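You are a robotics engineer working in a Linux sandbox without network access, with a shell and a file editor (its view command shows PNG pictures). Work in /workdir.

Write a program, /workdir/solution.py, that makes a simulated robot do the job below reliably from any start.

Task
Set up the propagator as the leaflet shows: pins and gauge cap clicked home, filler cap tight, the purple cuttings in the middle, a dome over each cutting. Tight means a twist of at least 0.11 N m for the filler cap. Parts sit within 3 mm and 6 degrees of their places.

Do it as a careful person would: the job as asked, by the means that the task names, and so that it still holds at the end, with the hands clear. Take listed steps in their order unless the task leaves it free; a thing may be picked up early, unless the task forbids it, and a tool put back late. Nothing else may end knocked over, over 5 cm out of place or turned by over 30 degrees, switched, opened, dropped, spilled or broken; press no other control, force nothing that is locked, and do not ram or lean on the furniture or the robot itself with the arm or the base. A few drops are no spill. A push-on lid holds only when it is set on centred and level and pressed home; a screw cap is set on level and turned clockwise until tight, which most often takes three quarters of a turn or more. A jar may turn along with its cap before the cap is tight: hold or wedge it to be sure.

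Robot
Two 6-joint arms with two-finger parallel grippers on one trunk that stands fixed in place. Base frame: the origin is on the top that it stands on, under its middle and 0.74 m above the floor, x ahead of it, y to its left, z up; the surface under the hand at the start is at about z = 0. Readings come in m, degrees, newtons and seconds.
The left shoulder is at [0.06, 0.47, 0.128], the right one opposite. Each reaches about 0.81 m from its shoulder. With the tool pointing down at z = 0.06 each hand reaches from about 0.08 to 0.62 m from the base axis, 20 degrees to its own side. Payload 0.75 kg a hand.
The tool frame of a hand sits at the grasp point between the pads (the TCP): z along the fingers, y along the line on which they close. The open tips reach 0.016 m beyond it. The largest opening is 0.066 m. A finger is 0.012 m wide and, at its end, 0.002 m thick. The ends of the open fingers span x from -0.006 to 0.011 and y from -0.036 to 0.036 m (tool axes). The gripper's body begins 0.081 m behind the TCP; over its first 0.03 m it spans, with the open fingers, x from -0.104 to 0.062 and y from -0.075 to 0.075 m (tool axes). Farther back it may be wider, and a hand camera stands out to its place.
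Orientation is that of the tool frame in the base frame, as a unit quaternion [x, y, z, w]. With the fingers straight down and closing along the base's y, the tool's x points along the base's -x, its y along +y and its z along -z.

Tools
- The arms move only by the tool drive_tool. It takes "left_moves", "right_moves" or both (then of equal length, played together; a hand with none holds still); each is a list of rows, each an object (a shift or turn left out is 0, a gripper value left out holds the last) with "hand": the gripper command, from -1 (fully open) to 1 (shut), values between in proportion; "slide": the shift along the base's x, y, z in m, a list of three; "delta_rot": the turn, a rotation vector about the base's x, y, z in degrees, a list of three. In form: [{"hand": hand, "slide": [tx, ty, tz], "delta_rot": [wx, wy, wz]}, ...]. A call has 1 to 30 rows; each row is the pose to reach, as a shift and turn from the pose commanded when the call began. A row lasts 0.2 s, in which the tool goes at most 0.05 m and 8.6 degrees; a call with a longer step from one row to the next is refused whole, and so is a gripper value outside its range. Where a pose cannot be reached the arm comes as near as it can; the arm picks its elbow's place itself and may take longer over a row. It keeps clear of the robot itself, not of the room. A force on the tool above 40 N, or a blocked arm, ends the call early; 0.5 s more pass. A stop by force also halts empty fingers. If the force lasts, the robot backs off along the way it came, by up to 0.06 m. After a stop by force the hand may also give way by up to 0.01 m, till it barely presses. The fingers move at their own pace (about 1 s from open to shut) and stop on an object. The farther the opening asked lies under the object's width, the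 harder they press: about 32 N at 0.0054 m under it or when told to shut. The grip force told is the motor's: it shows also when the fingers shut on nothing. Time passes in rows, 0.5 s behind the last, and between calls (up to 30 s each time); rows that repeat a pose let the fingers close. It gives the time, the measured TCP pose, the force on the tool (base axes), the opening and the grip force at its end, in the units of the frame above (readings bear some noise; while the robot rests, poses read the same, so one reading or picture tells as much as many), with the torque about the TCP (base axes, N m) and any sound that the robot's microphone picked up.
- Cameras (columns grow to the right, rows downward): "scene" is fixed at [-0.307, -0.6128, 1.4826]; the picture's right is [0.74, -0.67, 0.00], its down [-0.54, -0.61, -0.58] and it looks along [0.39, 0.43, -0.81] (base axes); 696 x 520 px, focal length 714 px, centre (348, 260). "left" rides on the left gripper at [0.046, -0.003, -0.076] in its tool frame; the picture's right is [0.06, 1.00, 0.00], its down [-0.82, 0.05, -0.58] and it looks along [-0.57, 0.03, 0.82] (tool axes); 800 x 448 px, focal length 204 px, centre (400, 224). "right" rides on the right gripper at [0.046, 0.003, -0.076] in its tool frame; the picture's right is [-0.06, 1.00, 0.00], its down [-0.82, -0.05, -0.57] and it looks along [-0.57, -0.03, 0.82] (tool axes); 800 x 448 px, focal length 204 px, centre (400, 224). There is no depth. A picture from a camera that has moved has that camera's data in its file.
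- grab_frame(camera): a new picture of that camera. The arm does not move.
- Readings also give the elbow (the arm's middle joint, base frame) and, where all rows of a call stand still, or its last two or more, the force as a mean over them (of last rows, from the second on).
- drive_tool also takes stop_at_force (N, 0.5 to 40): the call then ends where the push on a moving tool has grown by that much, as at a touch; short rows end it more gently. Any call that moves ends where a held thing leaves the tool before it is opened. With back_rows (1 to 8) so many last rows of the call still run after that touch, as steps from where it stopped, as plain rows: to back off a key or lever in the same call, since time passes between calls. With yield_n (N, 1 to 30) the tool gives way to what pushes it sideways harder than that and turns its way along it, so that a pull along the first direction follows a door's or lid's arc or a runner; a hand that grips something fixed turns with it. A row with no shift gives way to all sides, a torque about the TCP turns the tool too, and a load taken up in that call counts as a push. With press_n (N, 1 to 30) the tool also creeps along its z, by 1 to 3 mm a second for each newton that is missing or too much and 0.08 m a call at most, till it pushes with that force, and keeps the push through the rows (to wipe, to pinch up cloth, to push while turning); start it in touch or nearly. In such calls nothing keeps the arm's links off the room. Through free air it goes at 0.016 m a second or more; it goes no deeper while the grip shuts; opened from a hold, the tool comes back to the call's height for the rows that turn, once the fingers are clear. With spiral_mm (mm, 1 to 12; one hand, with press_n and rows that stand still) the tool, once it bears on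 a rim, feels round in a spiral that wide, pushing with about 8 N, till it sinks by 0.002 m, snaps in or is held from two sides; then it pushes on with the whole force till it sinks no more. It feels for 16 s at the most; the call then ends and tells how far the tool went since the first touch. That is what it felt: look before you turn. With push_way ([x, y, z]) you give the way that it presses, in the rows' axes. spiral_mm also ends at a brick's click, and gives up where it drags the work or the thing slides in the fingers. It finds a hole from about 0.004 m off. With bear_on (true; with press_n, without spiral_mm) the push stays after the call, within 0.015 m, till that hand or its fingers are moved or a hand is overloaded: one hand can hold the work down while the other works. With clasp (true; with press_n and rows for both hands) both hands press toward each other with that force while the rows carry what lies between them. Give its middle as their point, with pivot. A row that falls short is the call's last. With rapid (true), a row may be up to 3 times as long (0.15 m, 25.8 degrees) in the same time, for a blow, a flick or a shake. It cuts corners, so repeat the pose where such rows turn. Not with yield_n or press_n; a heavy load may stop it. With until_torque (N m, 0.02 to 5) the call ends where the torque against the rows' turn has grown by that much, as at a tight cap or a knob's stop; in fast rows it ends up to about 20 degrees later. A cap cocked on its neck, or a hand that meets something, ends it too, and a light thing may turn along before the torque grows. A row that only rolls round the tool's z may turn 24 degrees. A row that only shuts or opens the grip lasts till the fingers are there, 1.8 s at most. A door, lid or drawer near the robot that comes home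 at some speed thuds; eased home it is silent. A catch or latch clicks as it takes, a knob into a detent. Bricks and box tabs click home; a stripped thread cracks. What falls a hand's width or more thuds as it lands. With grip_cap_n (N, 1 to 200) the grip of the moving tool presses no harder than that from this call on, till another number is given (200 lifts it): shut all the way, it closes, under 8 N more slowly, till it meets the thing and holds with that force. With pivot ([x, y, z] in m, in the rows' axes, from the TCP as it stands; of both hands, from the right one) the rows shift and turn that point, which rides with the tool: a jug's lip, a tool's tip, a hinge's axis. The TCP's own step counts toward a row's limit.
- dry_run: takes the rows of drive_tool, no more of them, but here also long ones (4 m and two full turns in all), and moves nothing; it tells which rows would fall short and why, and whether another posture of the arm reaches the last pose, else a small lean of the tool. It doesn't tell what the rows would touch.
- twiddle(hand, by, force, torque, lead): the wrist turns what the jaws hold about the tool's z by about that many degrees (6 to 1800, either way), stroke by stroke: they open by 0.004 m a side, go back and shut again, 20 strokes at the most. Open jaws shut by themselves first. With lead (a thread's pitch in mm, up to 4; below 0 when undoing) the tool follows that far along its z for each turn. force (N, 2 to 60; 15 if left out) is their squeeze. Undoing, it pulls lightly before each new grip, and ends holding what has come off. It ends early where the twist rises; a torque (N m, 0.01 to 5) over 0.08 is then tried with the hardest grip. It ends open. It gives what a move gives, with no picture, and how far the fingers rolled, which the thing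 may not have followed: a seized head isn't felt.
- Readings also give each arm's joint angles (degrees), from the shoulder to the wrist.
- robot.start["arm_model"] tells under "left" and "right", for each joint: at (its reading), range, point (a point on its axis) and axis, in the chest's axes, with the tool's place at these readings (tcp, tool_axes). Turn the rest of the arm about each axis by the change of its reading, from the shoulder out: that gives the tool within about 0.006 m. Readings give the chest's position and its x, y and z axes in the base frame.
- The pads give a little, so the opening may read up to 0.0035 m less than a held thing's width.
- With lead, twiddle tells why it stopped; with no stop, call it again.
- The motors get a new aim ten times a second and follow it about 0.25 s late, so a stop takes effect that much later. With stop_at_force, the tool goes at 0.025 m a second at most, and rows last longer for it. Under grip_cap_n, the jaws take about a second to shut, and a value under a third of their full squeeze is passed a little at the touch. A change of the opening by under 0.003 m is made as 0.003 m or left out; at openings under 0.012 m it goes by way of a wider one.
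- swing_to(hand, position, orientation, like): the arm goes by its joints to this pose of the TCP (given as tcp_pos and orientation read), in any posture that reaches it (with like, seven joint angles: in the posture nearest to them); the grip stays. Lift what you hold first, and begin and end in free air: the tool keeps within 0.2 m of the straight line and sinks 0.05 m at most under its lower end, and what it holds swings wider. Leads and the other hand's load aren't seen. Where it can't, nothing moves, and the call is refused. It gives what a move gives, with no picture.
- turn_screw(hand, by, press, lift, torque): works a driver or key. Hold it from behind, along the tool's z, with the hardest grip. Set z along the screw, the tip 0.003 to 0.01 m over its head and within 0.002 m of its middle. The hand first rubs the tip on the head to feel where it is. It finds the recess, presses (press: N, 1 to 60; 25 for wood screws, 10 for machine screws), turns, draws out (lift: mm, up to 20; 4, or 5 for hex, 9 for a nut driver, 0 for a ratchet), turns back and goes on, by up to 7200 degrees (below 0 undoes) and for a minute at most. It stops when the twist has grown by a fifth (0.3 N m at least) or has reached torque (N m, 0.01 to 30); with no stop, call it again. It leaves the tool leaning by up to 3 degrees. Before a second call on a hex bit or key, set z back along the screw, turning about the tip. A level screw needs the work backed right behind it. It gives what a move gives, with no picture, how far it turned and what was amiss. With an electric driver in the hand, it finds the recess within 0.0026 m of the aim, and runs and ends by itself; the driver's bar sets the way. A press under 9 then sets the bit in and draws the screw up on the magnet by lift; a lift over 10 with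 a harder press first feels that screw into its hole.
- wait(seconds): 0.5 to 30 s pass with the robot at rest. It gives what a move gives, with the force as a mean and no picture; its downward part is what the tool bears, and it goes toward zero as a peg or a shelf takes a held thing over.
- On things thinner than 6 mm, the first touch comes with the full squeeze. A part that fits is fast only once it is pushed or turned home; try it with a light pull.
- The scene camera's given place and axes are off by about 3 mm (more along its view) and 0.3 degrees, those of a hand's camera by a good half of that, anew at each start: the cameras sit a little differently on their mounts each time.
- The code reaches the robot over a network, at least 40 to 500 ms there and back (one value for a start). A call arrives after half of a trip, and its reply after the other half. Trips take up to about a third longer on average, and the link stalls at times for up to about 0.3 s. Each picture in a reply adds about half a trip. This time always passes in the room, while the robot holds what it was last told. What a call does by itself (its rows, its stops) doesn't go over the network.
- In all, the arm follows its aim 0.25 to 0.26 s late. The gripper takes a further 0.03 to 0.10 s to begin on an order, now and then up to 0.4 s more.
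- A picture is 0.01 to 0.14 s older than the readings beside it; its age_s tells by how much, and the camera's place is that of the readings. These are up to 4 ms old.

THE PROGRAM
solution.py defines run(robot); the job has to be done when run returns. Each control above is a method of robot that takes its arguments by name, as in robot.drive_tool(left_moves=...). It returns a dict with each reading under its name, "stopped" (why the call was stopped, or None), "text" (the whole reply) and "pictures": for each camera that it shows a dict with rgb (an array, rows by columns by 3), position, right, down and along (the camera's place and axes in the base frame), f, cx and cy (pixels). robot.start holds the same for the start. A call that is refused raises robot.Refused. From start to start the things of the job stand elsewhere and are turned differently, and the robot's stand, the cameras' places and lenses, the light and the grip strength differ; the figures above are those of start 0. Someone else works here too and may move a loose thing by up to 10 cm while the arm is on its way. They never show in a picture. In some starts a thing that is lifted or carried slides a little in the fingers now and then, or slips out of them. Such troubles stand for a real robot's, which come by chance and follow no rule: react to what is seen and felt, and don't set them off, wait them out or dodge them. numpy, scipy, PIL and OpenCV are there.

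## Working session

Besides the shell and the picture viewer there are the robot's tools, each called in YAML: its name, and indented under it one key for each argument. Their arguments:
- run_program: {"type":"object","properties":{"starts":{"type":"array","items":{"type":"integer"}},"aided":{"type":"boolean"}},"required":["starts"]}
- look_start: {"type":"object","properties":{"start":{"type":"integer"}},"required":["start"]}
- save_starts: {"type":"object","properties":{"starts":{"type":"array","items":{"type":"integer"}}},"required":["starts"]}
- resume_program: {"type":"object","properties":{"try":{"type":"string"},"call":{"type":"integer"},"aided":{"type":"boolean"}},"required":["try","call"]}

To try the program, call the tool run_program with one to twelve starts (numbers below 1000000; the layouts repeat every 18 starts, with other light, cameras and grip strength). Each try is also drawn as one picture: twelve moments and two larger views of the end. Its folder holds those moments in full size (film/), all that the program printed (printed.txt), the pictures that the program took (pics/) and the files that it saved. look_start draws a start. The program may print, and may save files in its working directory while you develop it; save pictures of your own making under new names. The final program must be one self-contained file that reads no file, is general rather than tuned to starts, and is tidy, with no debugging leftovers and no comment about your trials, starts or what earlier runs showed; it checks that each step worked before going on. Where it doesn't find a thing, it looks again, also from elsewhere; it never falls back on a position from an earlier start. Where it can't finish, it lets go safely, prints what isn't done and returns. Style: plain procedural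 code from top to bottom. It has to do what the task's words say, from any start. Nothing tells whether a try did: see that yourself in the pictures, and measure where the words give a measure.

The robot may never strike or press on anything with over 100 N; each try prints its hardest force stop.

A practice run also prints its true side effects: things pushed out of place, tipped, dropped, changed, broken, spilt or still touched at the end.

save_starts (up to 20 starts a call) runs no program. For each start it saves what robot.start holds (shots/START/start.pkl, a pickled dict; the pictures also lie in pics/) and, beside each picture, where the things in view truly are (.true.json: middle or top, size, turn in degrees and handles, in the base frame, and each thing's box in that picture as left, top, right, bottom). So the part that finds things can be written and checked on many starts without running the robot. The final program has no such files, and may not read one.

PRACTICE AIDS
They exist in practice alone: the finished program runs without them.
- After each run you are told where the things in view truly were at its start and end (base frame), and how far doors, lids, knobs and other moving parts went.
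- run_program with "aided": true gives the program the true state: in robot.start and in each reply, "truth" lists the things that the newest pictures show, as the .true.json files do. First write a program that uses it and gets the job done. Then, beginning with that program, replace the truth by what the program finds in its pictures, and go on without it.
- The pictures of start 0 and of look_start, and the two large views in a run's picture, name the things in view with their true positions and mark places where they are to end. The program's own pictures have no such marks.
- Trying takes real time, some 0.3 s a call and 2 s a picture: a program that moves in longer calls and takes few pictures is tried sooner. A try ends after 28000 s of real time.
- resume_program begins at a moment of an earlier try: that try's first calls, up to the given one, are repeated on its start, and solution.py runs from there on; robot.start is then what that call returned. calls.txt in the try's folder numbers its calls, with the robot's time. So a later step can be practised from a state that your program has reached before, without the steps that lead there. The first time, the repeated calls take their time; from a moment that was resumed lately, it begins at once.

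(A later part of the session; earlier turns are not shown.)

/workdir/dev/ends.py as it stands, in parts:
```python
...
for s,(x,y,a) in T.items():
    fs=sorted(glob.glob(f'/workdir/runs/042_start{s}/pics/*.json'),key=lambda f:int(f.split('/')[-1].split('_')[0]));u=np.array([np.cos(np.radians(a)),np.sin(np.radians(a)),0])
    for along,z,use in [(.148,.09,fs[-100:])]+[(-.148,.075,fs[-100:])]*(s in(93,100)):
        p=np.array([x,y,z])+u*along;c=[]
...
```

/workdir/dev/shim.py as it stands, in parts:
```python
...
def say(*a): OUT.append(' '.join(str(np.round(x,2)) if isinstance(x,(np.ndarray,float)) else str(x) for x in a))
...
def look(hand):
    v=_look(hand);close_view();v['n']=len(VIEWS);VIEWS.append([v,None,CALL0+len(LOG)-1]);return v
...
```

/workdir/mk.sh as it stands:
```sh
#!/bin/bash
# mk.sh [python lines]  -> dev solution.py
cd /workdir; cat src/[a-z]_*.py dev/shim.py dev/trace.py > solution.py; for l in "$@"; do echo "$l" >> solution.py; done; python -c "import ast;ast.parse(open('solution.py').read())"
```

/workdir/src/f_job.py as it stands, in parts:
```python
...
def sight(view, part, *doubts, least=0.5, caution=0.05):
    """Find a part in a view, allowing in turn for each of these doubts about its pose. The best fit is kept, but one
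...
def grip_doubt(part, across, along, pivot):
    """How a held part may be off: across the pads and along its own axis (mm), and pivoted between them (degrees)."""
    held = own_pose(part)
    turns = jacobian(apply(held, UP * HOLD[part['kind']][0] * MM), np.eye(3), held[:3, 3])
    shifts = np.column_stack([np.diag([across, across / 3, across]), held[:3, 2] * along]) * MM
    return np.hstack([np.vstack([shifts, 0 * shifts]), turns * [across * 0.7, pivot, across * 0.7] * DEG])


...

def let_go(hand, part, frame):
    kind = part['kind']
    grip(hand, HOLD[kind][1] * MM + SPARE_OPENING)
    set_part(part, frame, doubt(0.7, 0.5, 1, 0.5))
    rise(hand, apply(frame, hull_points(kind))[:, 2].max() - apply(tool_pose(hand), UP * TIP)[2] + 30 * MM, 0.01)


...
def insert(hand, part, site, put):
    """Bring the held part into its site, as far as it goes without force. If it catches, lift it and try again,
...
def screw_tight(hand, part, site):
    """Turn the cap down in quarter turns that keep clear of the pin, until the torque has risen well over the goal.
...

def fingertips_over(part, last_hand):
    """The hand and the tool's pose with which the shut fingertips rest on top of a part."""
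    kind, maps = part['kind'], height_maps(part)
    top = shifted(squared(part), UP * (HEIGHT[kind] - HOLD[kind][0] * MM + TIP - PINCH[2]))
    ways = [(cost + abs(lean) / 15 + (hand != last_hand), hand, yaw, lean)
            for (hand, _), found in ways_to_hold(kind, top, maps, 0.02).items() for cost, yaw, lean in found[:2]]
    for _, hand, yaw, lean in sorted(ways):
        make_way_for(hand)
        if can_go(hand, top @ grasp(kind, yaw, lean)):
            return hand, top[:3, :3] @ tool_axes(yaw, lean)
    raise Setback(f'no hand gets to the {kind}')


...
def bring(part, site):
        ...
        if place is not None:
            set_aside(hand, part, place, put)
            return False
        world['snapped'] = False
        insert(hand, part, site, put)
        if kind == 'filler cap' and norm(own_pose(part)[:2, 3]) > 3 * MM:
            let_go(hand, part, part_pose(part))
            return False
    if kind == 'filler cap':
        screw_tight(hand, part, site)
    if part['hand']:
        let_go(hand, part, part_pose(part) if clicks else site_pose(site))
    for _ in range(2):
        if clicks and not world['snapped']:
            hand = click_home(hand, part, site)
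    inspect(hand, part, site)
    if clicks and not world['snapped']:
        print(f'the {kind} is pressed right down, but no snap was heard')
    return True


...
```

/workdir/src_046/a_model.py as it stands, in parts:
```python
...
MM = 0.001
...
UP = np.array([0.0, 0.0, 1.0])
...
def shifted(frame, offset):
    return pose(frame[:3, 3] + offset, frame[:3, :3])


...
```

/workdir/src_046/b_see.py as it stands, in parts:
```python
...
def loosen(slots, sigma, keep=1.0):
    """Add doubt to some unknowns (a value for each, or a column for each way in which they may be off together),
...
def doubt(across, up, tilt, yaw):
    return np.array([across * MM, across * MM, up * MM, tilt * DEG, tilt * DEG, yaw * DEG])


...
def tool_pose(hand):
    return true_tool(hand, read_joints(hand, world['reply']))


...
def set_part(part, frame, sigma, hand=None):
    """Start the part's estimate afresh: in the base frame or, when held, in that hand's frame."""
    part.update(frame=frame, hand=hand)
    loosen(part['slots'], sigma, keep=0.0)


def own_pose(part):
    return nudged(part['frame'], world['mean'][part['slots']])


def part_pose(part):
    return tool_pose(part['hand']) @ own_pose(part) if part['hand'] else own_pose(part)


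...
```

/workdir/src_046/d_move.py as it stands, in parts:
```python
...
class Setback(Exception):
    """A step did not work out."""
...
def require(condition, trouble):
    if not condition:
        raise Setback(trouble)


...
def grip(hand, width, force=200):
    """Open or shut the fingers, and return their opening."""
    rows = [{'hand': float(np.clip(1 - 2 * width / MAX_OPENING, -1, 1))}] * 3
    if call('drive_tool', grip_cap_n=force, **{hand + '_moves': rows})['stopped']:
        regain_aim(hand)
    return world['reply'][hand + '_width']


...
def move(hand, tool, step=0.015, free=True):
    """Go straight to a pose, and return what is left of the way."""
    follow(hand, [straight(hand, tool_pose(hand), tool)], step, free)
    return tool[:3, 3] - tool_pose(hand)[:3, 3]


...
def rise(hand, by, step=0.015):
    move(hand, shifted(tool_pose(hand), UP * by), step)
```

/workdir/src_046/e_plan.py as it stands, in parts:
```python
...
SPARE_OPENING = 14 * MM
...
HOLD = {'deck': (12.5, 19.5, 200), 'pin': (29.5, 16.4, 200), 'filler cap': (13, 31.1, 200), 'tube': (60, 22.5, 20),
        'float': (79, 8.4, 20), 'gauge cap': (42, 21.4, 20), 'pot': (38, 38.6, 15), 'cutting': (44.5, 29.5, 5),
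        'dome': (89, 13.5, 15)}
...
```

```bash
cd /workdir && python - <<'EOF'
p='src/f_job.py';s=open(p).read()
old='''def let_go(hand, part, frame):
    kind = part['kind']
    grip(hand, HOLD[kind][1] * MM + SPARE_OPENING)
    set_part(part, frame, doubt(0.7, 0.5, 1, 0.5))
'''
new='''def let_go(hand, part, frame, dip=0.0):
    kind = part['kind']
    grip(hand, HOLD[kind][1] * MM + SPARE_OPENING)
    set_part(part, frame, doubt(0.7, 0.5, 1, 0.5))
    if dip:
        move(hand, shifted(tool_pose(hand), -UP * dip), free=False)
'''
assert s.count(old)==1;s=s.replace(old,new)
old='''def fingertips_over(part, last_hand):
'''
new='''def leave_gauge_cap(hand, part, site, put):
    """The light gauge cap can cling to an open finger. A small dip wipes it off on the tube, and shutting the fingers
    above it tells whether it has stayed behind; if not, it is held again and is put on once more."""
    _, width, squeeze = HOLD['gauge cap']
    for _ in range(3):
        held = own_pose(part)
        let_go(hand, part, part_pose(part), dip=2.5 * MM)
        view = look(hand)
        if grip(hand, 0, squeeze) < width * MM / 2:
            seen = sight(view, part, doubt(0.3, 0.5, 0.3, 0.2), doubt(1, 2, 3, 0.5), doubt(3, 3, 8, 2), least=0.35)
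            require(seen is not False, 'the gauge cap has fallen off')
            return
        set_part(part, held, np.zeros(6), hand)
        loosen(part['slots'], grip_doubt(part, 1, 2, 4))
        insert(hand, part, site, put)
    raise Setback('the gauge cap clings to the fingers')


def fingertips_over(part, last_hand):
'''
assert s.count(old)==1;s=s.replace(old,new)
old='''    if kind == 'filler cap':
        screw_tight(hand, part, site)
    if part['hand']:
'''
new='''    if kind == 'filler cap':
        screw_tight(hand, part, site)
    if kind == 'gauge cap' and part['hand']:
        leave_gauge_cap(hand, part, site, put)
    if part['hand']:
'''
assert s.count(old)==1;s=s.replace(old,new)
open(p,'w').write(s)
EOF
ls -d runs/0[34]*/dev.pkl | tr '\n' ' '; grep -H "INSTALL ('gauge cap'" -B1 -A12 runs/0{37,38,39,40}*/out.txt | cut -c1-170 | head -80; cat dev/shim.py; cat o.sh sm.sh
```

```text
runs/030_start32/dev.pkl runs/030_start34/dev.pkl runs/030_start35/dev.pkl runs/030_start36/dev.pkl runs/030_start45/dev.pkl runs/030_start49/dev.pkl runs/031_start36/dev.pkl runs/031_start37/dev.pkl runs/031_start51/dev.pkl runs/031_start59/dev.pkl runs/031_start61/dev.pkl runs/031_start66/dev.pkl runs/032_start38/dev.pkl runs/032_start39/dev.pkl runs/032_start40/dev.pkl runs/032_start42/dev.pkl runs/032_start44/dev.pkl runs/032_start63/dev.pkl runs/034_start39/dev.pkl runs/035_start40/dev.pkl runs/037_start46/dev.pkl runs/038_start46/dev.pkl runs/039_start46/dev.pkl runs/040_start39/dev.pkl runs/041_start74/dev.pkl 

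# ======== dev shim
import pickle, time, traceback, os
LOG=[];OUT=[]
def say(*a): OUT.append(' '.join(str(np.round(x,2)) if isinstance(x,(np.ndarray,float)) else str(x) for x in a))
np.set_printoptions(suppress=True,linewidth=200)
_call=call
def call(name,**kw):
    try: r=_call(name,**kw)
    except Setback as e: say('   REFUSED',str(e)[:200]);raise
    rr={k:v for k,v in r.items() if k!='pictures'}
    LOG.append((name,kw,rr))
    extra=[l for l in r['text'].split('\n') if l and not l.startswith(('time','left_','right_','chest','left joints','right joints','taken','every row is in','stops so far'))]
    if extra: say('   [%d %s]'%(CALL0+len(LOG)-1,name),' | '.join(extra)[:330])
    return r
CALL0=0
VIEWS=[]
def snapshot(): return pickle.dumps({k:v for k,v in world.items() if k not in('robot','cache','room','reply','views','maps','open view')})
_look=look
def look(hand):
    v=_look(hand);close_view();v['n']=len(VIEWS);VIEWS.append([v,None,CALL0+len(LOG)-1]);return v
def close_view(): pass
_match=match
QUIET=[0]
def match(view,part=None,*a,**k):
    s=_match(view,part,*a,**k)
    if not QUIET[0] and 'n' in view and view['n']<len(VIEWS) and VIEWS[view['n']][0] is view: VIEWS[view['n']][1]=snapshot()
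    return s
def quiet(name):
    f=globals()[name]
    def g(*a,**k):
        QUIET[0]+=1;t=time.process_time()
        try: return f(*a,**k)
        finally: QUIET[0]-=1;say('cpu',name,time.process_time()-t) if not QUIET[0] else 0
    globals()[name]=g
for n in ('understand','find_parts'): quiet(n)
def checkpoint(tag):
    n=CALL0+len(LOG)-1;say('CHECKPOINT',tag,n)
    w={k:v for k,v in world.items() if k not in('robot','cache','reply','views','maps')};w['open view']={h:dict(v,rgb=None) for h,v in w['open view'].items()};w['room']=None if w['room'] is None else (w['room']*1e3).astype(np.int16)
    CPS[n]=pickle.dumps(w)
CPS={}
def dump():
    vs=[(dict(v,rgb=cv2.imencode('.jpg',v['rgb'][:,:,::-1],[1,98,cv2.IMWRITE_JPEG_SAMPLING_FACTOR,cv2.IMWRITE_JPEG_SAMPLING_FACTOR_444])[1],free=cv2.imencode('.png',v['free'])[1]),s,n) for v,s,n in VIEWS]
    pickle.dump(dict(log=LOG,views=vs,cps=CPS,moves=MOVES),open('dev.pkl','wb'));open('out.txt','w').write('\n'.join(OUT)+'\n')
def fix_racked():
    for p in world['parts']:
        F=own_pose(p)
        if p['kind']=='cutting' and not p['done'] and F[2,2]>.9: set_part(p,pose([*F[:2,3],.005*(abs(F[1,3]-.43)<.01)]),doubt(1,.3,1,1))
#!/bin/bash
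# o.sh RUN [first line] [count]
cat /workdir/runs/$1*/out.txt | grep -v "^PARTS\|^CHECK\|^cpu\|^end_sh\|^    \+[~^a-z]" | cut -c1-${W:-330} | tail -n +${2:-1} | head -${3:-110}
#!/bin/bash
# sm.sh RUN : one-screen summary of each start of a run
for d in /workdir/runs/$1*/; do echo "#### $(basename $d) $(grep -c '^== INSTALL' $d/out.txt) sites; last: $(grep '^== INSTALL' $d/out.txt | tail -1 | cut -c11-40) $(grep -o "MISSING.*" $d/out.txt | head -1) $(grep '^cpu' $d/out.txt | tail -1)"; grep "^!!\|REFUSED\|Error\|drive_tool\]\|swing_to\]\|BLOCKED\|LEG" $d/out.txt | grep -v "heard: snap$" | cut -c1-${W:-130} | head -${2:-8}; done
```

```bash
cd /workdir && for d in runs/032_* runs/041_start74 runs/037_start46 runs/038_start46 runs/039_start46; do echo "## $d"; grep -B1 -A2 "INSTALL ('gauge cap'" $d/out.txt | cut -c1-150; done; head -3 runs/041_start74/out.txt | cut -c1-200; cat src/[a-z]_*.py | diff - runs/good_046.py
```

```text
## runs/032_start38
CHECKPOINT ('gauge cap', 134, 27.8) 482
== INSTALL ('gauge cap', 134, 27.8)
PLAN 485 v84 gauge cap@[319 470  11] ax[ 0.53  0.85 -0.02] left take yaw58 tilt41 put yaw-27 tilt49 
  shut 20.2 17.2
## runs/032_start39
CHECKPOINT ('gauge cap', 134, 27.8) 502
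== INSTALL ('gauge cap', 134, 27.8)
PLAN 505 v87 gauge cap@[456 578  11] ax[ 0.97  0.23 -0.02] left take yaw13 tilt1 put yaw150 tilt0 via [0.147 0.073 0.011]
  shut 20.7 19.0
## runs/032_start40
CHECKPOINT ('gauge cap', 134, 27.8) 570
== INSTALL ('gauge cap', 134, 27.8)
PLAN 573 v93 gauge cap@[363 485  12] ax[-0.84 -0.55  0.01] left take yaw33 tilt25 put yaw-29 tilt20 via [0.147 0.073 0.011]
  shut 21.2 19.4
## runs/032_start42
CHECKPOINT ('gauge cap', 134, 27.8) 505
== INSTALL ('gauge cap', 134, 27.8)
PLAN 508 v86 gauge cap@[295 484  11] ax[-0.99  0.1   0.  ] left take yaw-5 tilt15 put yaw-60 tilt0 via [ 0.203 -0.089  0.011]
  shut 21.1 18.9
## runs/032_start44
CHECKPOINT ('gauge cap', 134, 27.8) 490
== INSTALL ('gauge cap', 134, 27.8)
PLAN 493 v84 gauge cap@[334 427  26] left take yaw-60 tilt29 put yaw-69 tilt29 
  shut 21.0 19.4
## runs/032_start63
CHECKPOINT ('gauge cap', 134, 27.8) 494
== INSTALL ('gauge cap', 134, 27.8)
PLAN 497 v83 gauge cap@[317 458  12] ax[-0.99 -0.15  0.  ] left take yaw8 tilt15 put yaw-29 tilt0 via [0.147 0.073 0.011]
  shut 21.1 19.8
## runs/041_start74
CHECKPOINT ('gauge cap', 134, 27.8) 464
== INSTALL ('gauge cap', 134, 27.8)
PLAN 467 v81 gauge cap@[319 470  11] ax[ 0.53  0.85 -0.02] left take yaw58 tilt41 put yaw-27 tilt50 
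  shut 20.4 18.1
## runs/037_start46
## runs/038_start46
## runs/039_start46
end_share 0.39
end_share 0.86
cpu understand 65.08
1668c1668
< def let_go(hand, part, frame, dip=0.0):
---
> def let_go(hand, part, frame):
1672,1673d1671
<     if dip:
<         move(hand, shifted(tool_pose(hand), -UP * dip), free=False)
1773,1790d1770
< def leave_gauge_cap(hand, part, site, put):
<     """The light gauge cap can cling to an open finger. A small dip wipes it off on the tube, and shutting the fingers
<     above it tells whether it has stayed behind; if not, it is held again and is put on once more."""
<     _, width, squeeze = HOLD['gauge cap']
<     for _ in range(3):
<         held = own_pose(part)
<         let_go(hand, part, part_pose(part), dip=2.5 * MM)
<         view = look(hand)
<         if grip(hand, 0, squeeze) < width * MM / 2:
<             seen = sight(view, part, doubt(0.3, 0.5, 0.3, 0.2), doubt(1, 2, 3, 0.5), doubt(3, 3, 8, 2), least=0.35)
<             require(seen is not False, 'the gauge cap has fallen off')
<             return
<         set_part(part, held, np.zeros(6), hand)
<         loosen(part['slots'], grip_doubt(part, 1, 2, 4))
<         insert(hand, part, site, put)
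<     raise Setback('the gauge cap clings to the fingers')
< 
< 
1867,1868d1846
<     if kind == 'gauge cap' and part['hand']:
<         leave_gauge_cap(hand, part, site, put)
```

```bash
cd /workdir
./mk.sh "STOP=7" "VERBOSE=1" "RESUME=('041_start74',464)" "$(cat <<'EOF'
_lg=let_go;FAKE=[0]
def let_go(hand,part,frame,dip=0.):
    if dip and FAKE[0]==0:
        FAKE[0]=1;say('FAKE CLING');set_part(part,frame,doubt(.7,.5,1,.5));rise(hand,.042,.01)
    else: _lg(hand,part,frame,dip)
_lv=leave_gauge_cap
def leave_gauge_cap(*a):
    _lv(*a)
    if FAKE[0]==1: FAKE[0]=2;raise Setback('fake alarm')
EOF
)"
```

```text
(no output)
```

resume_program:
  try: "041_start74"
  call: 464

```text
start 74: the program ran to its end; ended at 893 s after 101 calls; force stops 0; side effects: none; picture: runs/052_start74/film.png
truly, at the start (base frame, m): propagator trough middle [0.295, 0.138, 0.03], turned -89.0 degrees; propagator deck middle [0.193, 0.123, 0.013], turned -88.0 degrees; wick pot middle [0.081, 0.196, 0.02], turned -66.0 degrees; green cutting middle [0.249, 0.382, 0.055], turned 90.0 degrees; plant dome middle [0.4, 0.253, 0.046], turned 109.0 degrees; wick pot middle [0.38, -0.1, 0.02], turned 103.0 degrees; purple cutting middle [0.233, 0.495, 0.05], turned 146.0 degrees; plant dome middle [0.377, 0.181, 0.046], turned 90.0 degrees; wick pot middle [0.487, -0.242, 0.02], turned 117.0 degrees; purple cutting middle [0.315, 0.383, 0.055], turned -110.0 degrees; plant dome middle [0.443, 0.167, 0.046], turned -8.0 degrees; wick pot middle [0.416, 0.001, 0.02], turned -47.0 degrees; green cutting middle [0.451, 0.437, 0.05], turned -125.0 degrees; plant dome middle [0.397, 0.076, 0.046], turned -3.0 degrees; gauge tube middle [0.369, -0.268, 0.036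], turned -88.0 degrees; gauge float middle [0.353, -0.182, 0.048], turned 90.0 degrees
truly, at the end (base frame, m): propagator trough middle [0.295, 0.138, 0.03], turned -89.0 degrees; propagator deck middle [0.295, 0.138, 0.065], turned -89.0 degrees; wick pot middle [0.081, 0.196, 0.02], turned -66.0 degrees; green cutting middle [0.249, 0.382, 0.055], turned 90.0 degrees; plant dome middle [0.4, 0.253, 0.046], turned 109.0 degrees; wick pot middle [0.38, -0.1, 0.02], turned 103.0 degrees; purple cutting middle [0.233, 0.495, 0.05], turned 146.0 degrees; plant dome middle [0.377, 0.181, 0.046], turned 90.0 degrees; wick pot middle [0.487, -0.242, 0.02], turned 117.0 degrees; purple cutting middle [0.315, 0.383, 0.055], turned -110.0 degrees; plant dome middle [0.443, 0.167, 0.046], turned -8.0 degrees; wick pot middle [0.416, 0.001, 0.02], turned -47.0 degrees; green cutting middle [0.451, 0.437, 0.05], turned -125.0 degrees; plant dome middle [0.397, 0.076, 0.046], turned -3.0 degrees; gauge tube middle [0.298, 0.005, 0.052], turned -70.0 degrees; gauge float middle [0.299, 0.006, 0.063], turned 171.0 degrees
ALL DONE
```

```bash
cd /workdir && cp runs/good_046.py solution.py; W=170 ./o.sh 052
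```

```text
== INSTALL ('gauge cap', 134, 27.8)
PLAN 468 v0 gauge cap@[319 470  11] ax[ 0.53  0.85 -0.02] left take yaw58 tilt41 put yaw-27 tilt50 
  v0 see gauge cap [0.71, 0.7, 0.69]  [-0.6 -0.4 -0.1] [ 0.  -0.  -0.7]
  v1 see gauge cap [0.7, 0.72, 0.72]  [ 0.1 -0.2 -0.2] [ 0.1 -0.   0.2]
  shut 20.4 17.2
  v2 held gauge cap [0.71, 0.71]  [-1.  -0.1  0.7] [-0.  -2.2 -0. ]
  v3 held gauge cap [0.89, 0.89]  [ 0.  -0.  -0.1] [-0. -0.  0.]
  v3 see deck [0.75, 0.75, 0.77, 0.75]  [ 0.1 -0.2  0. ] [-0.   0.   0.1]
  v4 held gauge cap [0.84, 0.84]  [-0.1  0.1  0. ] [-0.1 -0.1  0.1]
  v4 see deck [0.88, 0.84]  [ 0.1 -0.2 -0.1] [-0.   0.   0.1]
  lined 492 v4 [-0.39 -0.54 30.28]
  lower [ 0.  0. 14.] off [-0.01  1.02 13.59]
  v5 held gauge cap [0.86, 0.86]  [ 0.1 -0.  -0. ] [ 0.  0. -0.]
  v5 see deck [0.77, 0.77, 0.77, 0.77]  [-0.2 -0.2  0.1] [-0.   0.  -0.1]
  v6 held gauge cap [0.87, 0.87]  [-0.4 -0.  -0.2] [ 0. -0. -0.]
  v6 see deck [0.72, 0.72, 0.72, 0.72]  [ 0.1 -0.2  0.1] [-0.  0. -0.]
  lined 500 v6 [ 0.56 -0.35 13.93]
  lower [0. 0. 3.] off [0.01 0.58 3.39]
  v7 held gauge cap [0.84, 0.84]  [-0.  0.  0.] [ 0.  0. -0.]
  v7 see deck [0.8, 0.8, 0.79]  [-0.2  0.2  0. ] [-0.  0.  0.]
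FAKE CLING
  shut 20.4 17.7
  v9 held gauge cap [0.9, 0.9]  [ 0.1  0.1 -0. ] [-0.1 -0.1  0.1]
  v9 see deck [0.82, 0.82, 0.82]  [ 0.1  0.2 -0. ] [-0. -0. -0.]
  v10 held gauge cap [0.89, 0.89]  [ 0.2 -0.   0. ] [-0.  0.  0.]
  v10 see deck [0.86, 0.86]  [ 0.1 -0.2 -0.1] [-0. -0. -0.]
  lined 515 v10 [ 0.1  -0.11 30.84]
  lower [ 0.  0. 14.] off [ 0.18  0.12 13.17]
  v11 held gauge cap [0.88, 0.88]  [-0.1  0.  -0. ] [-0.  0.  0.]
  v11 see deck [0.8, 0.8, 0.8]  [ 0.1 -0.1  0. ] [-0. -0. -0.]
  lined 519 v11 [-0.16  0.15 12.5 ]
  lower [0. 0. 3.] off [-0.41  0.83  2.65]
  v12 held gauge cap [0.86, 0.86]  [-0.2  0.   0. ] [-0.  -0.1  0. ]
  v12 see deck [0.81, 0.81, 0.8]  [ 0.  -0.2  0. ] [-0. -0.  0.]
  shut 0.0 21.2
  v13 see gauge cap [0.91]  [-0.4  0.6 -1. ] [ 0.1 -0.8 -0. ]
!! 528 v13 fake alarm; trying again
SEARCH 530 v14 ('gauge cap', 134, 27.8) {}
  after search ['gauge cap@[295   6 107]'] []
PLAN 547 v18 gauge cap@[295   6 107] right take yaw59 tilt27 put yaw62 tilt29 
  shut 0.0 19.7
  v18 see deck [0.78, 0.78, 0.78, 0.78]  [-0.2  0.3  0. ] [0. 0. 0.]
  push 557 6 [1.1, 5.6, 14.6] [0.19 0.35 2.57] yaw29 tilt12
   [558 drive_tool] heard: snap
  push 558 11 [1.1, 4.0, 16.9] [-0.14 -0.19  1.53] yaw29 tilt12
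  v19 see deck [0.8, 0.8, 0.8, 0.47]  [-0.  -0.1 -0. ] [0. 0. 0.]
  v19 see gauge cap [0.73, 0.74, 0.79, 0.8]  [-1.5  0.1 -0.2] [-0.2  1.  -0. ]
  MISFIT 562 v19 gauge cap [ 1.8  -0.19  1.04] 
```

```bash
cd /workdir && cat src/[a-z]_*.py > solution.py && python -c "import ast;ast.parse(open('solution.py').read())" && ls runs | grep -o "start[0-9]*" | sed 's/start//' | sort -nu | tr '\n' ' '; ls shots pics | tr '\n' ' ' | cut -c1-400; free -m | head -2; df -h /workdir | tail -1
```

```text
0 1 2 3 4 5 8 15 20 21 22 23 24 25 26 27 28 29 30 31 32 34 35 36 37 38 39 40 42 44 45 46 47 49 50 51 52 53 59 61 63 66 67 72 73 74 75 76 77 78 79 80 82 84 87 90 91 93 94 95 96 97 100 102 105 110 111 116 117 118 119 121 122 124 125 pics:  shots: 0 1 10 11 12 13 14 15 16 17 2 3 4 5 6 7 8 9 
               total        used        free      shared  buff/cache   available
Mem:            3984         415        3551          13         282        3568
/dev/vda        252G   16G   66G  19% /
```

run_program:
  starts: [126,127,130,131,132,133,136,138,140,141]

```text
start 126: the program ran to its end; ended at 1775 s after 1116 calls; force stops 0; side effects: none; picture: runs/053_start126/film.png
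truly, at the start (base frame, m): propagator trough middle [0.347, 0.17, 0.03], turned -81.0 degrees; propagator deck middle [0.232, 0.192, 0.013], turned -93.0 degrees; wick pot middle [0.104, -0.061, 0.02], turned 175.0 degrees; green cutting middle [0.261, 0.43, 0.055], turned 91.0 degrees; plant dome middle [0.473, 0.252, 0.046], turned 100.0 degrees; wick pot middle [0.53, -0.086, 0.02], turned -14.0 degrees; purple cutting middle [0.093, 0.285, 0.05], turned 18.0 degrees; plant dome middle [0.473, 0.324, 0.046], turned 101.0 degrees; wick pot middle [0.389, -0.066, 0.02], turned 69.0 degrees; purple cutting middle [0.327, 0.431, 0.055], turned -109.0 degrees; plant dome middle [0.468, 0.164, 0.046], turned 0.0 degrees; wick pot middle [0.502, -0.012, 0.02], turned 94.0 degrees; green cutting middle [0.491, 0.393, 0.05], turned -45.0 degrees; plant dome middle [0.457, 0.075, 0.046], turned -59.0 degrees; gauge tube middle [0.483, -0.183, 0.036], turned 71.0 degrees; gauge float middle [0.403, -0.132, 0.048], turned 90.0 degrees
truly, at the end (base frame, m): propagator trough middle [0.348, 0.17, 0.03], turned -81.0 degrees; propagator deck middle [0.348, 0.169, 0.065], turned -81.0 degrees; wick pot middle [0.362, 0.083, 0.062], turned -178.0 degrees; green cutting middle [0.334, 0.255, 0.096], turned 55.0 degrees; plant dome middle [0.335, 0.256, 0.117], turned 95.0 degrees; wick pot middle [0.353, 0.141, 0.062], turned -54.0 degrees; purple cutting middle [0.354, 0.14, 0.096], turned 27.0 degrees; plant dome middle [0.362, 0.083, 0.117], turned 66.0 degrees; wick pot middle [0.343, 0.197, 0.062], turned 115.0 degrees; purple cutting middle [0.343, 0.197, 0.096], turned -162.0 degrees; plant dome middle [0.342, 0.198, 0.117], turned -21.0 degrees; wick pot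 middle [0.334, 0.255, 0.062], turned -78.0 degrees; green cutting middle [0.363, 0.083, 0.096], turned -157.0 degrees; plant dome middle [0.352, 0.141, 0.117], turned -65.0 degrees; gauge tube middle [0.37, 0.038, 0.052], turned 169.0 degrees; deck pin middle [0.374, 0.006, 0.065], turned 179.0 degrees
the filler cap is tight: 0.24 N m after 550 degrees
the propagator is set up

start 127: the program ran to its end; ended at 1482 s after 1057 calls; force stops 0; side effects: none; picture: runs/053_start127/film.png
truly, at the start (base frame, m): propagator trough middle [0.338, 0.132, 0.03], turned -93.0 degrees; propagator deck middle [0.245, 0.14, 0.013], turned -91.0 degrees; wick pot middle [0.127, -0.136, 0.02], turned 147.0 degrees; green cutting middle [0.236, 0.37, 0.055], turned 94.0 degrees; plant dome middle [0.473, 0.287, 0.046], turned -129.0 degrees; wick pot middle [0.556, -0.113, 0.02], turned 27.0 degrees; purple cutting middle [0.17, 0.366, 0.055], turned 174.0 degrees; plant dome middle [0.427, 0.206, 0.046], turned 85.0 degrees; wick pot middle [0.26, -0.105, 0.02], turned -178.0 degrees; purple cutting middle [0.302, 0.375, 0.055], turned -106.0 degrees; plant dome middle [0.446, 0.069, 0.046], turned 24.0 degrees; wick pot middle [0.399, -0.141, 0.02], turned 96.0 degrees; green cutting middle [0.448, 0.355, 0.05], turned -76.0 degrees; plant dome middle [0.451, -0.034, 0.046], turned 76.0 degrees; gauge tube middle [0.184, 0.114, 0.036], turned 111.0 degrees; gauge float middle [0.346, -0.211, 0.048], turned 89.0 degrees
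truly, at the end (base frame, m): propagator trough middle [0.339, 0.131, 0.03], turned -93.0 degrees; propagator deck middle [0.339, 0.131, 0.065], turned -93.0 degrees; wick pot middle [0.334, 0.043, 0.062], turned -18.0 degrees; green cutting middle [0.335, 0.043, 0.096], turned 31.0 degrees; plant dome middle [0.334, 0.044, 0.117], turned -148.0 degrees; wick pot middle [0.337, 0.101, 0.062], turned 12.0 degrees; purple cutting middle [0.337, 0.101, 0.096], turned 106.0 degrees; plant dome middle [0.344, 0.219, 0.117], turned 81.0 degrees; wick pot middle [0.344, 0.218, 0.062], turned 149.0 degrees; purple cutting middle [0.341, 0.16, 0.096], turned -169.0 degrees; plant dome middle [0.341, 0.159, 0.117], turned 20.0 degrees; wick pot middle [0.341, 0.16, 0.062], turned 3.0 degrees; green cutting middle [0.345, 0.219, 0.096], turned -64.0 degrees; plant dome middle [0.337, 0.1, 0.117], turned 73.0 degrees; gauge tube middle [0.331, -0.003, 0.052], turned 123.0 degrees; gauge float middle [0.331, -0.004, 0.063], turned 71.0 degrees
the filler cap is tight: 0.24 N m after 550 degrees
the propagator is set up

start 130: the program ran to its end; ended at 1609 s after 1105 calls; force stops 0; side effects: none; picture: runs/053_start130/film.png
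truly, at the start (base frame, m): propagator trough middle [0.347, 0.113, 0.03], turned -90.0 degrees; propagator deck middle [0.247, 0.132, 0.013], turned -93.0 degrees; wick pot middle [0.157, -0.111, 0.02], turned -46.0 degrees; green cutting middle [0.269, 0.418, 0.055], turned 87.0 degrees; plant dome middle [0.494, 0.287, 0.046], turned 95.0 degrees; wick pot middle [0.258, -0.103, 0.02], turned -73.0 degrees; purple cutting middle [0.204, 0.422, 0.055], turned 167.0 degrees; plant dome middle [0.493, 0.161, 0.046], turned 97.0 degrees; wick pot middle [0.507, -0.239, 0.02], turned 162.0 degrees; purple cutting middle [0.335, 0.415, 0.055], turned -113.0 degrees; plant dome middle [0.484, 0.094, 0.046], turned -5.0 degrees; wick pot middle [0.447, -0.086, 0.02], turned -165.0 degrees; green cutting middle [0.401, 0.411, 0.055], turned -33.0 degrees; plant dome middle [0.427, 0.015, 0.046], turned 102.0 degrees; gauge tube middle [0.512, -0.003, 0.036], turned 83.0 degrees; gauge float middle [0.415, -0.177, 0.048], turned 88.0 degrees
truly, at the end (base frame, m): propagator trough middle [0.347, 0.113, 0.03], turned -90.0 degrees; propagator deck middle [0.347, 0.113, 0.065], turned -90.0 degrees; wick pot middle [0.348, 0.083, 0.062], turned -30.0 degrees; green cutting middle [0.348, 0.027, 0.096], turned 12.0 degrees; plant dome middle [0.348, 0.027, 0.117], turned 20.0 degrees; wick pot middle [0.347, 0.143, 0.062], turned -103.0 degrees; purple cutting middle [0.348, 0.083, 0.096], turned 107.0 degrees; plant dome middle [0.347, 0.2, 0.117], turned 82.0 degrees; wick pot middle [0.348, 0.027, 0.062], turned -136.0 degrees; purple cutting middle [0.347, 0.142, 0.096], turned -173.0 degrees; plant dome middle [0.346, 0.143, 0.117], turned -5.0 degrees;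 wick pot middle [0.347, 0.2, 0.062], turned -115.0 degrees; green cutting middle [0.347, 0.2, 0.096], turned -63.0 degrees; plant dome middle [0.348, 0.083, 0.117], turned 117.0 degrees; gauge tube middle [0.347, -0.021, 0.052], turned 128.0 degrees; gauge float middle [0.348, -0.022, 0.063], turned 133.0 degrees
the filler cap is tight: 0.54 N m after 550 degrees
the propagator is set up

start 131: the program ran to its end; ended at 1560 s after 1057 calls; force stops 0; side effects: none; picture: runs/053_start131/film.png
truly, at the start (base frame, m): propagator trough middle [0.349, 0.14, 0.03], turned -93.0 degrees; propagator deck middle [0.232, 0.157, 0.013], turned 89.0 degrees; wick pot middle [0.336, -0.094, 0.02], turned -57.0 degrees; green cutting middle [0.31, 0.378, 0.055], turned 90.0 degrees; plant dome middle [0.482, 0.232, 0.046], turned 98.0 degrees; wick pot middle [0.481, -0.079, 0.02], turned -87.0 degrees; purple cutting middle [0.244, 0.378, 0.055], turned 170.0 degrees; plant dome middle [0.506, 0.464, 0.046], turned -35.0 degrees; wick pot middle [0.391, -0.261, 0.02], turned 160.0 degrees; purple cutting middle [0.376, 0.378, 0.055], turned -110.0 degrees; plant dome middle [0.471, 0.09, 0.046], turned -53.0 degrees; wick pot middle [0.474, -0.224, 0.02], turned -76.0 degrees; green cutting middle [0.442, 0.378, 0.055], turned -30.0 degrees; plant dome middle [0.464, 0.003, 0.046], turned 88.0 degrees; gauge tube middle [0.068, -0.049, 0.036], turned -168.0 degrees; gauge float middle [0.34, -0.184, 0.048], turned 88.0 degrees
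truly, at the end (base frame, m): propagator trough middle [0.349, 0.14, 0.03], turned -93.0 degrees; propagator deck middle [0.349, 0.14, 0.065], turned -93.0 degrees; wick pot middle [0.355, 0.227, 0.062], turned 89.0 degrees; green cutting middle [0.354, 0.228, 0.096], turned 70.0 degrees; plant dome middle [0.355, 0.227, 0.117], turned 97.0 degrees; wick pot middle [0.351, 0.169, 0.062], turned -122.0 degrees; purple cutting middle [0.348, 0.112, 0.096], turned 1.0 degrees; plant dome middle [0.346, 0.053, 0.117], turned -83.0 degrees; wick pot middle [0.345, 0.053, 0.062], turned 41.0 degrees; purple cutting middle [0.352, 0.169, 0.096], turned -175.0 degrees; plant dome middle [0.351, 0.169, 0.117], turned -57.0 degrees; wick pot middle [0.349, 0.112, 0.062], turned -95.0 degrees; green cutting middle [0.345, 0.053, 0.096], turned -103.0 degrees; plant dome middle [0.349, 0.113, 0.117], turned 84.0 degrees; gauge tube middle [0.342, 0.007, 0.052], turned -98.0 degrees; deck pin middle [0.341, -0.026, 0.065], turned -68.0 degrees
the filler cap is tight: 0.39 N m after 550 degrees
the propagator is set up

start 132: the program ran to its end; ended at 1631 s after 1098 calls; force stops 0; side effects: none; picture: runs/053_start132/film.png
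truly, at the start (base frame, m): propagator trough middle [0.345, 0.189, 0.03], turned -86.0 degrees; propagator deck middle [0.161, 0.152, 0.013], turned -90.0 degrees; wick pot middle [0.57, -0.125, 0.02], turned -38.0 degrees; green cutting middle [0.359, 0.417, 0.055], turned 93.0 degrees; plant dome middle [0.479, 0.3, 0.046], turned -7.0 degrees; wick pot middle [0.246, 0.01, 0.02], turned 162.0 degrees; purple cutting middle [0.293, 0.414, 0.055], turned 173.0 degrees; plant dome middle [0.459, 0.225, 0.046], turned -140.0 degrees; wick pot middle [0.414, -0.048, 0.02], turned 17.0 degrees; purple cutting middle [0.425, 0.421, 0.055], turned -107.0 degrees; plant dome middle [0.454, 0.146, 0.046], turned 90.0 degrees; wick pot middle [0.486, -0.038, 0.02], turned 175.0 degrees; green cutting middle [0.491, 0.425, 0.055], turned -27.0 degrees; plant dome middle [0.438, 0.053, 0.046], turned 5.0 degrees; gauge tube middle [0.44, -0.218, 0.036], turned 164.0 degrees; gauge float middle [0.381, -0.135, 0.048], turned 97.0 degrees
truly, at the end (base frame, m): propagator trough middle [0.345, 0.188, 0.03], turned -87.0 degrees; propagator deck middle [0.345, 0.188, 0.065], turned -87.0 degrees; wick pot middle [0.35, 0.102, 0.062], turned -30.0 degrees; green cutting middle [0.34, 0.276, 0.096], turned 67.0 degrees; plant dome middle [0.35, 0.102, 0.117], turned -49.0 degrees; wick pot middle [0.341, 0.275, 0.062], turned 170.0 degrees; purple cutting middle [0.344, 0.218, 0.096], turned 133.0 degrees; plant dome middle [0.34, 0.275, 0.117], turned -137.0 degrees; wick pot middle [0.343, 0.218, 0.062], turned 5.0 degrees; purple cutting middle [0.348, 0.159, 0.096], turned -167.0 degrees; plant dome middle [0.344, 0.218, 0.117], turned 94.0 degrees; wick pot middle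 [0.348, 0.16, 0.062], turned 118.0 degrees; green cutting middle [0.35, 0.102, 0.096], turned -68.0 degrees; plant dome middle [0.348, 0.16, 0.117], turned 23.0 degrees; gauge tube middle [0.354, 0.055, 0.052], turned -178.0 degrees; gauge float middle [0.353, 0.055, 0.063], turned 146.0 degrees
the filler cap is tight: 0.24 N m after 550 degrees
the propagator is set up

start 133: the program ran to its end; ended at 1382 s after 970 calls; force stops 0; side effects: none; picture: runs/053_start133/film.png
truly, at the start (base frame, m): propagator trough middle [0.322, 0.149, 0.03], turned -87.0 degrees; propagator deck middle [0.238, 0.138, 0.013], turned -90.0 degrees; wick pot middle [0.101, -0.07, 0.02], turned -32.0 degrees; green cutting middle [0.31, 0.378, 0.055], turned 90.0 degrees; plant dome middle [0.468, 0.297, 0.046], turned -170.0 degrees; wick pot middle [0.373, -0.11, 0.02], turned 20.0 degrees; purple cutting middle [0.165, 0.256, 0.05], turned 150.0 degrees; plant dome middle [0.411, 0.204, 0.046], turned 133.0 degrees; wick pot middle [0.366, -0.261, 0.02], turned -78.0 degrees; purple cutting middle [0.376, 0.378, 0.055], turned -110.0 degrees; plant dome middle [0.46, 0.095, 0.046], turned -100.0 degrees; wick pot middle [0.527, -0.149, 0.02], turned 51.0 degrees; green cutting middle [0.404, 0.278, 0.05], turned 17.0 degrees; plant dome middle [0.463, -0.006, 0.046], turned 112.0 degrees; gauge tube middle [0.255, -0.092, 0.036], turned 85.0 degrees; gauge float middle [0.403, -0.182, 0.048], turned 90.0 degrees
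truly, at the end (base frame, m): propagator trough middle [0.322, 0.149, 0.03], turned -88.0 degrees; propagator deck middle [0.322, 0.149, 0.065], turned -88.0 degrees; wick pot middle [0.321, 0.179, 0.062], turned -134.0 degrees; green cutting middle [0.326, 0.061, 0.096], turned 63.0 degrees; plant dome middle [0.326, 0.062, 0.117], turned 163.0 degrees; wick pot middle [0.318, 0.236, 0.062], turned -22.0 degrees; purple cutting middle [0.321, 0.178, 0.096], turned 137.0 degrees; plant dome middle [0.319, 0.236, 0.117], turned 121.0 degrees; wick pot middle [0.326, 0.062, 0.062], turned 167.0 degrees; purple cutting middle [0.324, 0.12, 0.096], turned -169.0 degrees; plant dome middle [0.322, 0.178, 0.117], turned -103.0 degrees; wick pot middle [0.323, 0.12, 0.062], turned 54.0 degrees; green cutting middle [0.319, 0.236, 0.096], turned -10.0 degrees; plant dome middle [0.323, 0.12, 0.117], turned 99.0 degrees; gauge tube middle [0.329, 0.015, 0.052], turned 74.0 degrees; gauge float middle [0.329, 0.015, 0.063], turned 161.0 degrees
the filler cap is tight: 0.22 N m after 560 degrees
the propagator is set up

start 136: the program ran to its end; ended at 1637 s after 1140 calls; force stops 0; side effects: none; picture: runs/053_start136/film.png
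truly, at the start (base frame, m): propagator trough middle [0.33, 0.196, 0.03], turned -86.0 degrees; propagator deck middle [0.235, 0.192, 0.013], turned -92.0 degrees; wick pot middle [0.14, 0.27, 0.02], turned 93.0 degrees; green cutting middle [0.329, 0.458, 0.055], turned 89.0 degrees; plant dome middle [0.462, 0.383, 0.046], turned 178.0 degrees; wick pot middle [0.565, -0.128, 0.02], turned 95.0 degrees; purple cutting middle [0.263, 0.458, 0.055], turned 169.0 degrees; plant dome middle [0.475, 0.273, 0.046], turned -85.0 degrees; wick pot middle [0.382, -0.04, 0.02], turned -102.0 degrees; purple cutting middle [0.395, 0.457, 0.055], turned -111.0 degrees; plant dome middle [0.487, 0.169, 0.046], turned -74.0 degrees; wick pot middle [0.482, -0.066, 0.02], turned -139.0 degrees; green cutting middle [0.461, 0.456, 0.055], turned -31.0 degrees; plant dome middle [0.467, 0.054, 0.046], turned 112.0 degrees; gauge tube middle [0.423, -0.212, 0.036], turned 144.0 degrees; gauge float middle [0.423, -0.147, 0.048], turned 89.0 degrees
truly, at the end (base frame, m): propagator trough middle [0.33, 0.196, 0.03], turned -87.0 degrees; propagator deck middle [0.33, 0.197, 0.065], turned -87.0 degrees; wick pot middle [0.326, 0.283, 0.062], turned 112.0 degrees; green cutting middle [0.326, 0.283, 0.096], turned 44.0 degrees; plant dome middle [0.335, 0.111, 0.117], turned 137.0 degrees; wick pot middle [0.336, 0.111, 0.062], turned -177.0 degrees; purple cutting middle [0.333, 0.168, 0.096], turned 99.0 degrees; plant dome middle [0.326, 0.283, 0.117], turned -99.0 degrees; wick pot middle [0.329, 0.226, 0.062], turned -113.0 degrees; purple cutting middle [0.33, 0.225, 0.096], turned 177.0 degrees; plant dome middle [0.329, 0.226, 0.117], turned -161.0 degrees; wick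 pot middle [0.332, 0.168, 0.062], turned -165.0 degrees; green cutting middle [0.335, 0.11, 0.096], turned -60.0 degrees; plant dome middle [0.333, 0.169, 0.117], turned -79.0 degrees; gauge tube middle [0.338, 0.062, 0.052], turned 161.0 degrees; gauge float middle [0.337, 0.062, 0.063], turned 138.0 degrees
the filler cap is tight: 0.32 N m after 550 degrees
the propagator is set up

start 138: the program ran to its end; ended at 1792 s after 1156 calls; force stops 1, the hardest at 41 N; side effects: none; picture: runs/053_start138/film.png
truly, at the start (base frame, m): propagator trough middle [0.345, 0.16, 0.03], turned -91.0 degrees; propagator deck middle [0.249, 0.053, 0.013], turned 87.0 degrees; wick pot middle [0.485, -0.253, 0.02], turned 90.0 degrees; green cutting middle [0.31, 0.378, 0.055], turned 90.0 degrees; plant dome middle [0.448, 0.269, 0.046], turned -151.0 degrees; wick pot middle [0.044, -0.121, 0.02], turned -6.0 degrees; purple cutting middle [0.244, 0.378, 0.055], turned 170.0 degrees; plant dome middle [0.444, 0.186, 0.046], turned 175.0 degrees; wick pot middle [0.421, -0.113, 0.02], turned 94.0 degrees; purple cutting middle [0.376, 0.378, 0.055], turned -110.0 degrees; plant dome middle [0.422, 0.095, 0.046], turned 93.0 degrees; wick pot middle [0.561, -0.211, 0.02], turned -62.0 degrees; green cutting middle [0.542, 0.391, 0.05], turned 39.0 degrees; plant dome middle [0.486, 0.006, 0.046], turned 131.0 degrees; gauge tube middle [0.412, -0.03, 0.036], turned -132.0 degrees; gauge float middle [0.418, -0.188, 0.048], turned 87.0 degrees
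truly, at the end (base frame, m): propagator trough middle [0.345, 0.16, 0.03], turned -91.0 degrees; propagator deck middle [0.345, 0.16, 0.065], turned -91.0 degrees; wick pot middle [0.344, 0.074, 0.062], turned -91.0 degrees; green cutting middle [0.348, 0.246, 0.096], turned 88.0 degrees; plant dome middle [0.347, 0.247, 0.117], turned -151.0 degrees; wick pot middle [0.346, 0.189, 0.062], turned 37.0 degrees; purple cutting middle [0.346, 0.131, 0.096], turned 125.0 degrees; plant dome middle [0.346, 0.189, 0.117], turned 157.0 degrees; wick pot middle [0.348, 0.247, 0.062], turned 5.0 degrees; purple cutting middle [0.347, 0.189, 0.096], turned 116.0 degrees; plant dome middle [0.345, 0.132, 0.117], turned 93.0 degrees; wick pot middle [0.345, 0.132, 0.062], turned 12.0 degrees; green cutting middle [0.344, 0.073, 0.096], turned -67.0 degrees; plant dome middle [0.345, 0.074, 0.117], turned 114.0 degrees; gauge tube middle [0.343, 0.026, 0.052], turned -176.0 degrees; deck pin middle [0.342, -0.006, 0.065], turned -76.0 degrees
the right arm did not get through; trying again
the filler cap is tight: 0.36 N m after 550 degrees
the propagator is set up

start 140: the program ran to its end; ended at 1655 s after 1038 calls; force stops 0; side effects: none; picture: runs/053_start140/film.png
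truly, at the start (base frame, m): propagator trough middle [0.331, 0.189, 0.03], turned -91.0 degrees; propagator deck middle [0.206, 0.105, 0.013], turned 96.0 degrees; wick pot middle [0.09, -0.132, 0.02], turned 67.0 degrees; green cutting middle [0.31, 0.428, 0.055], turned 90.0 degrees; plant dome middle [0.52, 0.53, 0.046], turned -58.0 degrees; wick pot middle [0.331, -0.05, 0.02], turned 92.0 degrees; purple cutting middle [0.073, 0.259, 0.05], turned -95.0 degrees; plant dome middle [0.484, 0.242, 0.046], turned -54.0 degrees; wick pot middle [0.474, -0.1, 0.02], turned -89.0 degrees; purple cutting middle [0.376, 0.428, 0.055], turned -110.0 degrees; plant dome middle [0.436, 0.133, 0.046], turned 44.0 degrees; wick pot middle [0.548, -0.089, 0.02], turned 106.0 degrees; green cutting middle [0.499, 0.416, 0.05], turned 68.0 degrees; plant dome middle [0.434, 0.036, 0.046], turned 148.0 degrees; gauge tube middle [0.359, -0.186, 0.036], turned -53.0 degrees; gauge float middle [0.397, -0.118, 0.048], turned 88.0 degrees
truly, at the end (base frame, m): propagator trough middle [0.331, 0.189, 0.03], turned -91.0 degrees; propagator deck middle [0.331, 0.189, 0.065], turned -91.0 degrees; wick pot middle [0.329, 0.101, 0.062], turned 96.0 degrees; green cutting middle [0.334, 0.277, 0.096], turned 60.0 degrees; plant dome middle [0.329, 0.102, 0.117], turned -120.0 degrees; wick pot middle [0.333, 0.276, 0.062], turned 90.0 degrees; purple cutting middle [0.33, 0.161, 0.096], turned -96.0 degrees; plant dome middle [0.332, 0.276, 0.117], turned -55.0 degrees; wick pot middle [0.332, 0.218, 0.062], turned -32.0 degrees; purple cutting middle [0.332, 0.218, 0.096], turned -172.0 degrees; plant dome middle [0.332, 0.219, 0.117], turned 42.0 degrees; wick pot middle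 [0.33, 0.16, 0.062], turned -165.0 degrees; green cutting middle [0.329, 0.101, 0.096], turned 22.0 degrees; plant dome middle [0.33, 0.16, 0.117], turned 146.0 degrees; gauge tube middle [0.327, 0.055, 0.052], turned 34.0 degrees; gauge float middle [0.328, 0.055, 0.063], turned 72.0 degrees
the filler cap is tight: 0.26 N m after 550 degrees
the propagator is set up

start 141: the program ran to its end; ended at 1817 s after 1232 calls; force stops 0; side effects: none; picture: runs/053_start141/film.png
truly, at the start (base frame, m): propagator trough middle [0.316, 0.303, 0.03], turned -90.0 degrees; propagator deck middle [0.23, 0.302, 0.013], turned -90.0 degrees; wick pot middle [0.449, 0.225, 0.02], turned 113.0 degrees; green cutting middle [0.313, 0.527, 0.055], turned 88.0 degrees; plant dome middle [0.468, 0.404, 0.046], turned 84.0 degrees; wick pot middle [0.543, -0.104, 0.02], turned -62.0 degrees; purple cutting middle [0.205, 0.607, 0.05], turned -86.0 degrees; plant dome middle [0.432, 0.313, 0.046], turned -62.0 degrees; wick pot middle [0.127, -0.031, 0.02], turned 144.0 degrees; purple cutting middle [0.429, 0.563, 0.05], turned 25.0 degrees; plant dome middle [0.185, 0.055, 0.046], turned 133.0 degrees; wick pot middle [0.47, 0.095, 0.02], turned -9.0 degrees; green cutting middle [0.458, 0.462, 0.05], turned 96.0 degrees; plant dome middle [0.582, 0.051, 0.046], turned 152.0 degrees; gauge tube middle [0.343, -0.081, 0.036], turned -59.0 degrees; gauge float middle [0.414, -0.029, 0.048], turned 90.0 degrees
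truly, at the end (base frame, m): propagator trough middle [0.316, 0.303, 0.03], turned -90.0 degrees; propagator deck middle [0.315, 0.303, 0.065], turned -90.0 degrees; wick pot middle [0.315, 0.391, 0.062], turned 83.0 degrees; green cutting middle [0.315, 0.39, 0.096], turned 12.0 degrees; plant dome middle [0.315, 0.333, 0.117], turned 69.0 degrees; wick pot middle [0.315, 0.216, 0.062], turned -61.0 degrees; purple cutting middle [0.315, 0.274, 0.096], turned 169.0 degrees; plant dome middle [0.315, 0.391, 0.117], turned -62.0 degrees; wick pot middle [0.314, 0.274, 0.062], turned 175.0 degrees; purple cutting middle [0.315, 0.332, 0.096], turned -125.0 degrees; plant dome middle [0.314, 0.275, 0.117], turned 177.0 degrees; wick pot middle [0.314, 0.332, 0.062], turned -8.0 degrees; green cutting middle [0.314, 0.216, 0.096], turned 81.0 degrees; plant dome middle [0.314, 0.216, 0.117], turned -13.0 degrees; gauge tube middle [0.314, 0.17, 0.052], turned -90.0 degrees; gauge float middle [0.314, 0.171, 0.063], turned 137.0 degrees
the left arm did not get through; trying again
the filler cap is tight: 0.28 N m after 560 degrees
the propagator is set up
```

```bash
cd /workdir && cmp solution.py runs/053_start138/solution.py && cp solution.py runs/good_053.py && cp -r src src_053 && echo saved; for s in 138 141; do echo "## $s"; grep -n "swing_to" runs/053_start$s/calls.txt; done
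```

```text
saved
## 138
2:2 2.0 s swing_to
3:3 2.9 s swing_to
227:227 379.7 s swing_to
## 141
2:2 2.1 s swing_to
3:3 3.0 s swing_to
111:111 204.7 s swing_to
```

```bash
cd /workdir && python - <<'EOF'
s=open('dev/ends.py').read()
import re
s=re.sub(r"T=\{.*\}\n","T={126:(.348,.169,-81),127:(.339,.131,-93),130:(.347,.113,-90),131:(.349,.14,-93),132:(.345,.188,-87),133:(.322,.149,-88),136:(.33,.197,-87),138:(.345,.16,-91),140:(.331,.189,-91),141:(.315,.303,-90)}\n",s,1)
s=s.replace('042_start','053_start').replace('(93,100)','(138,141)')
open('dev/ends53.py','w').write(s)
EOF
python dev/ends53.py
```

```text
<stdin>:3: DeprecationWarning: 'count' is passed as positional argument
```

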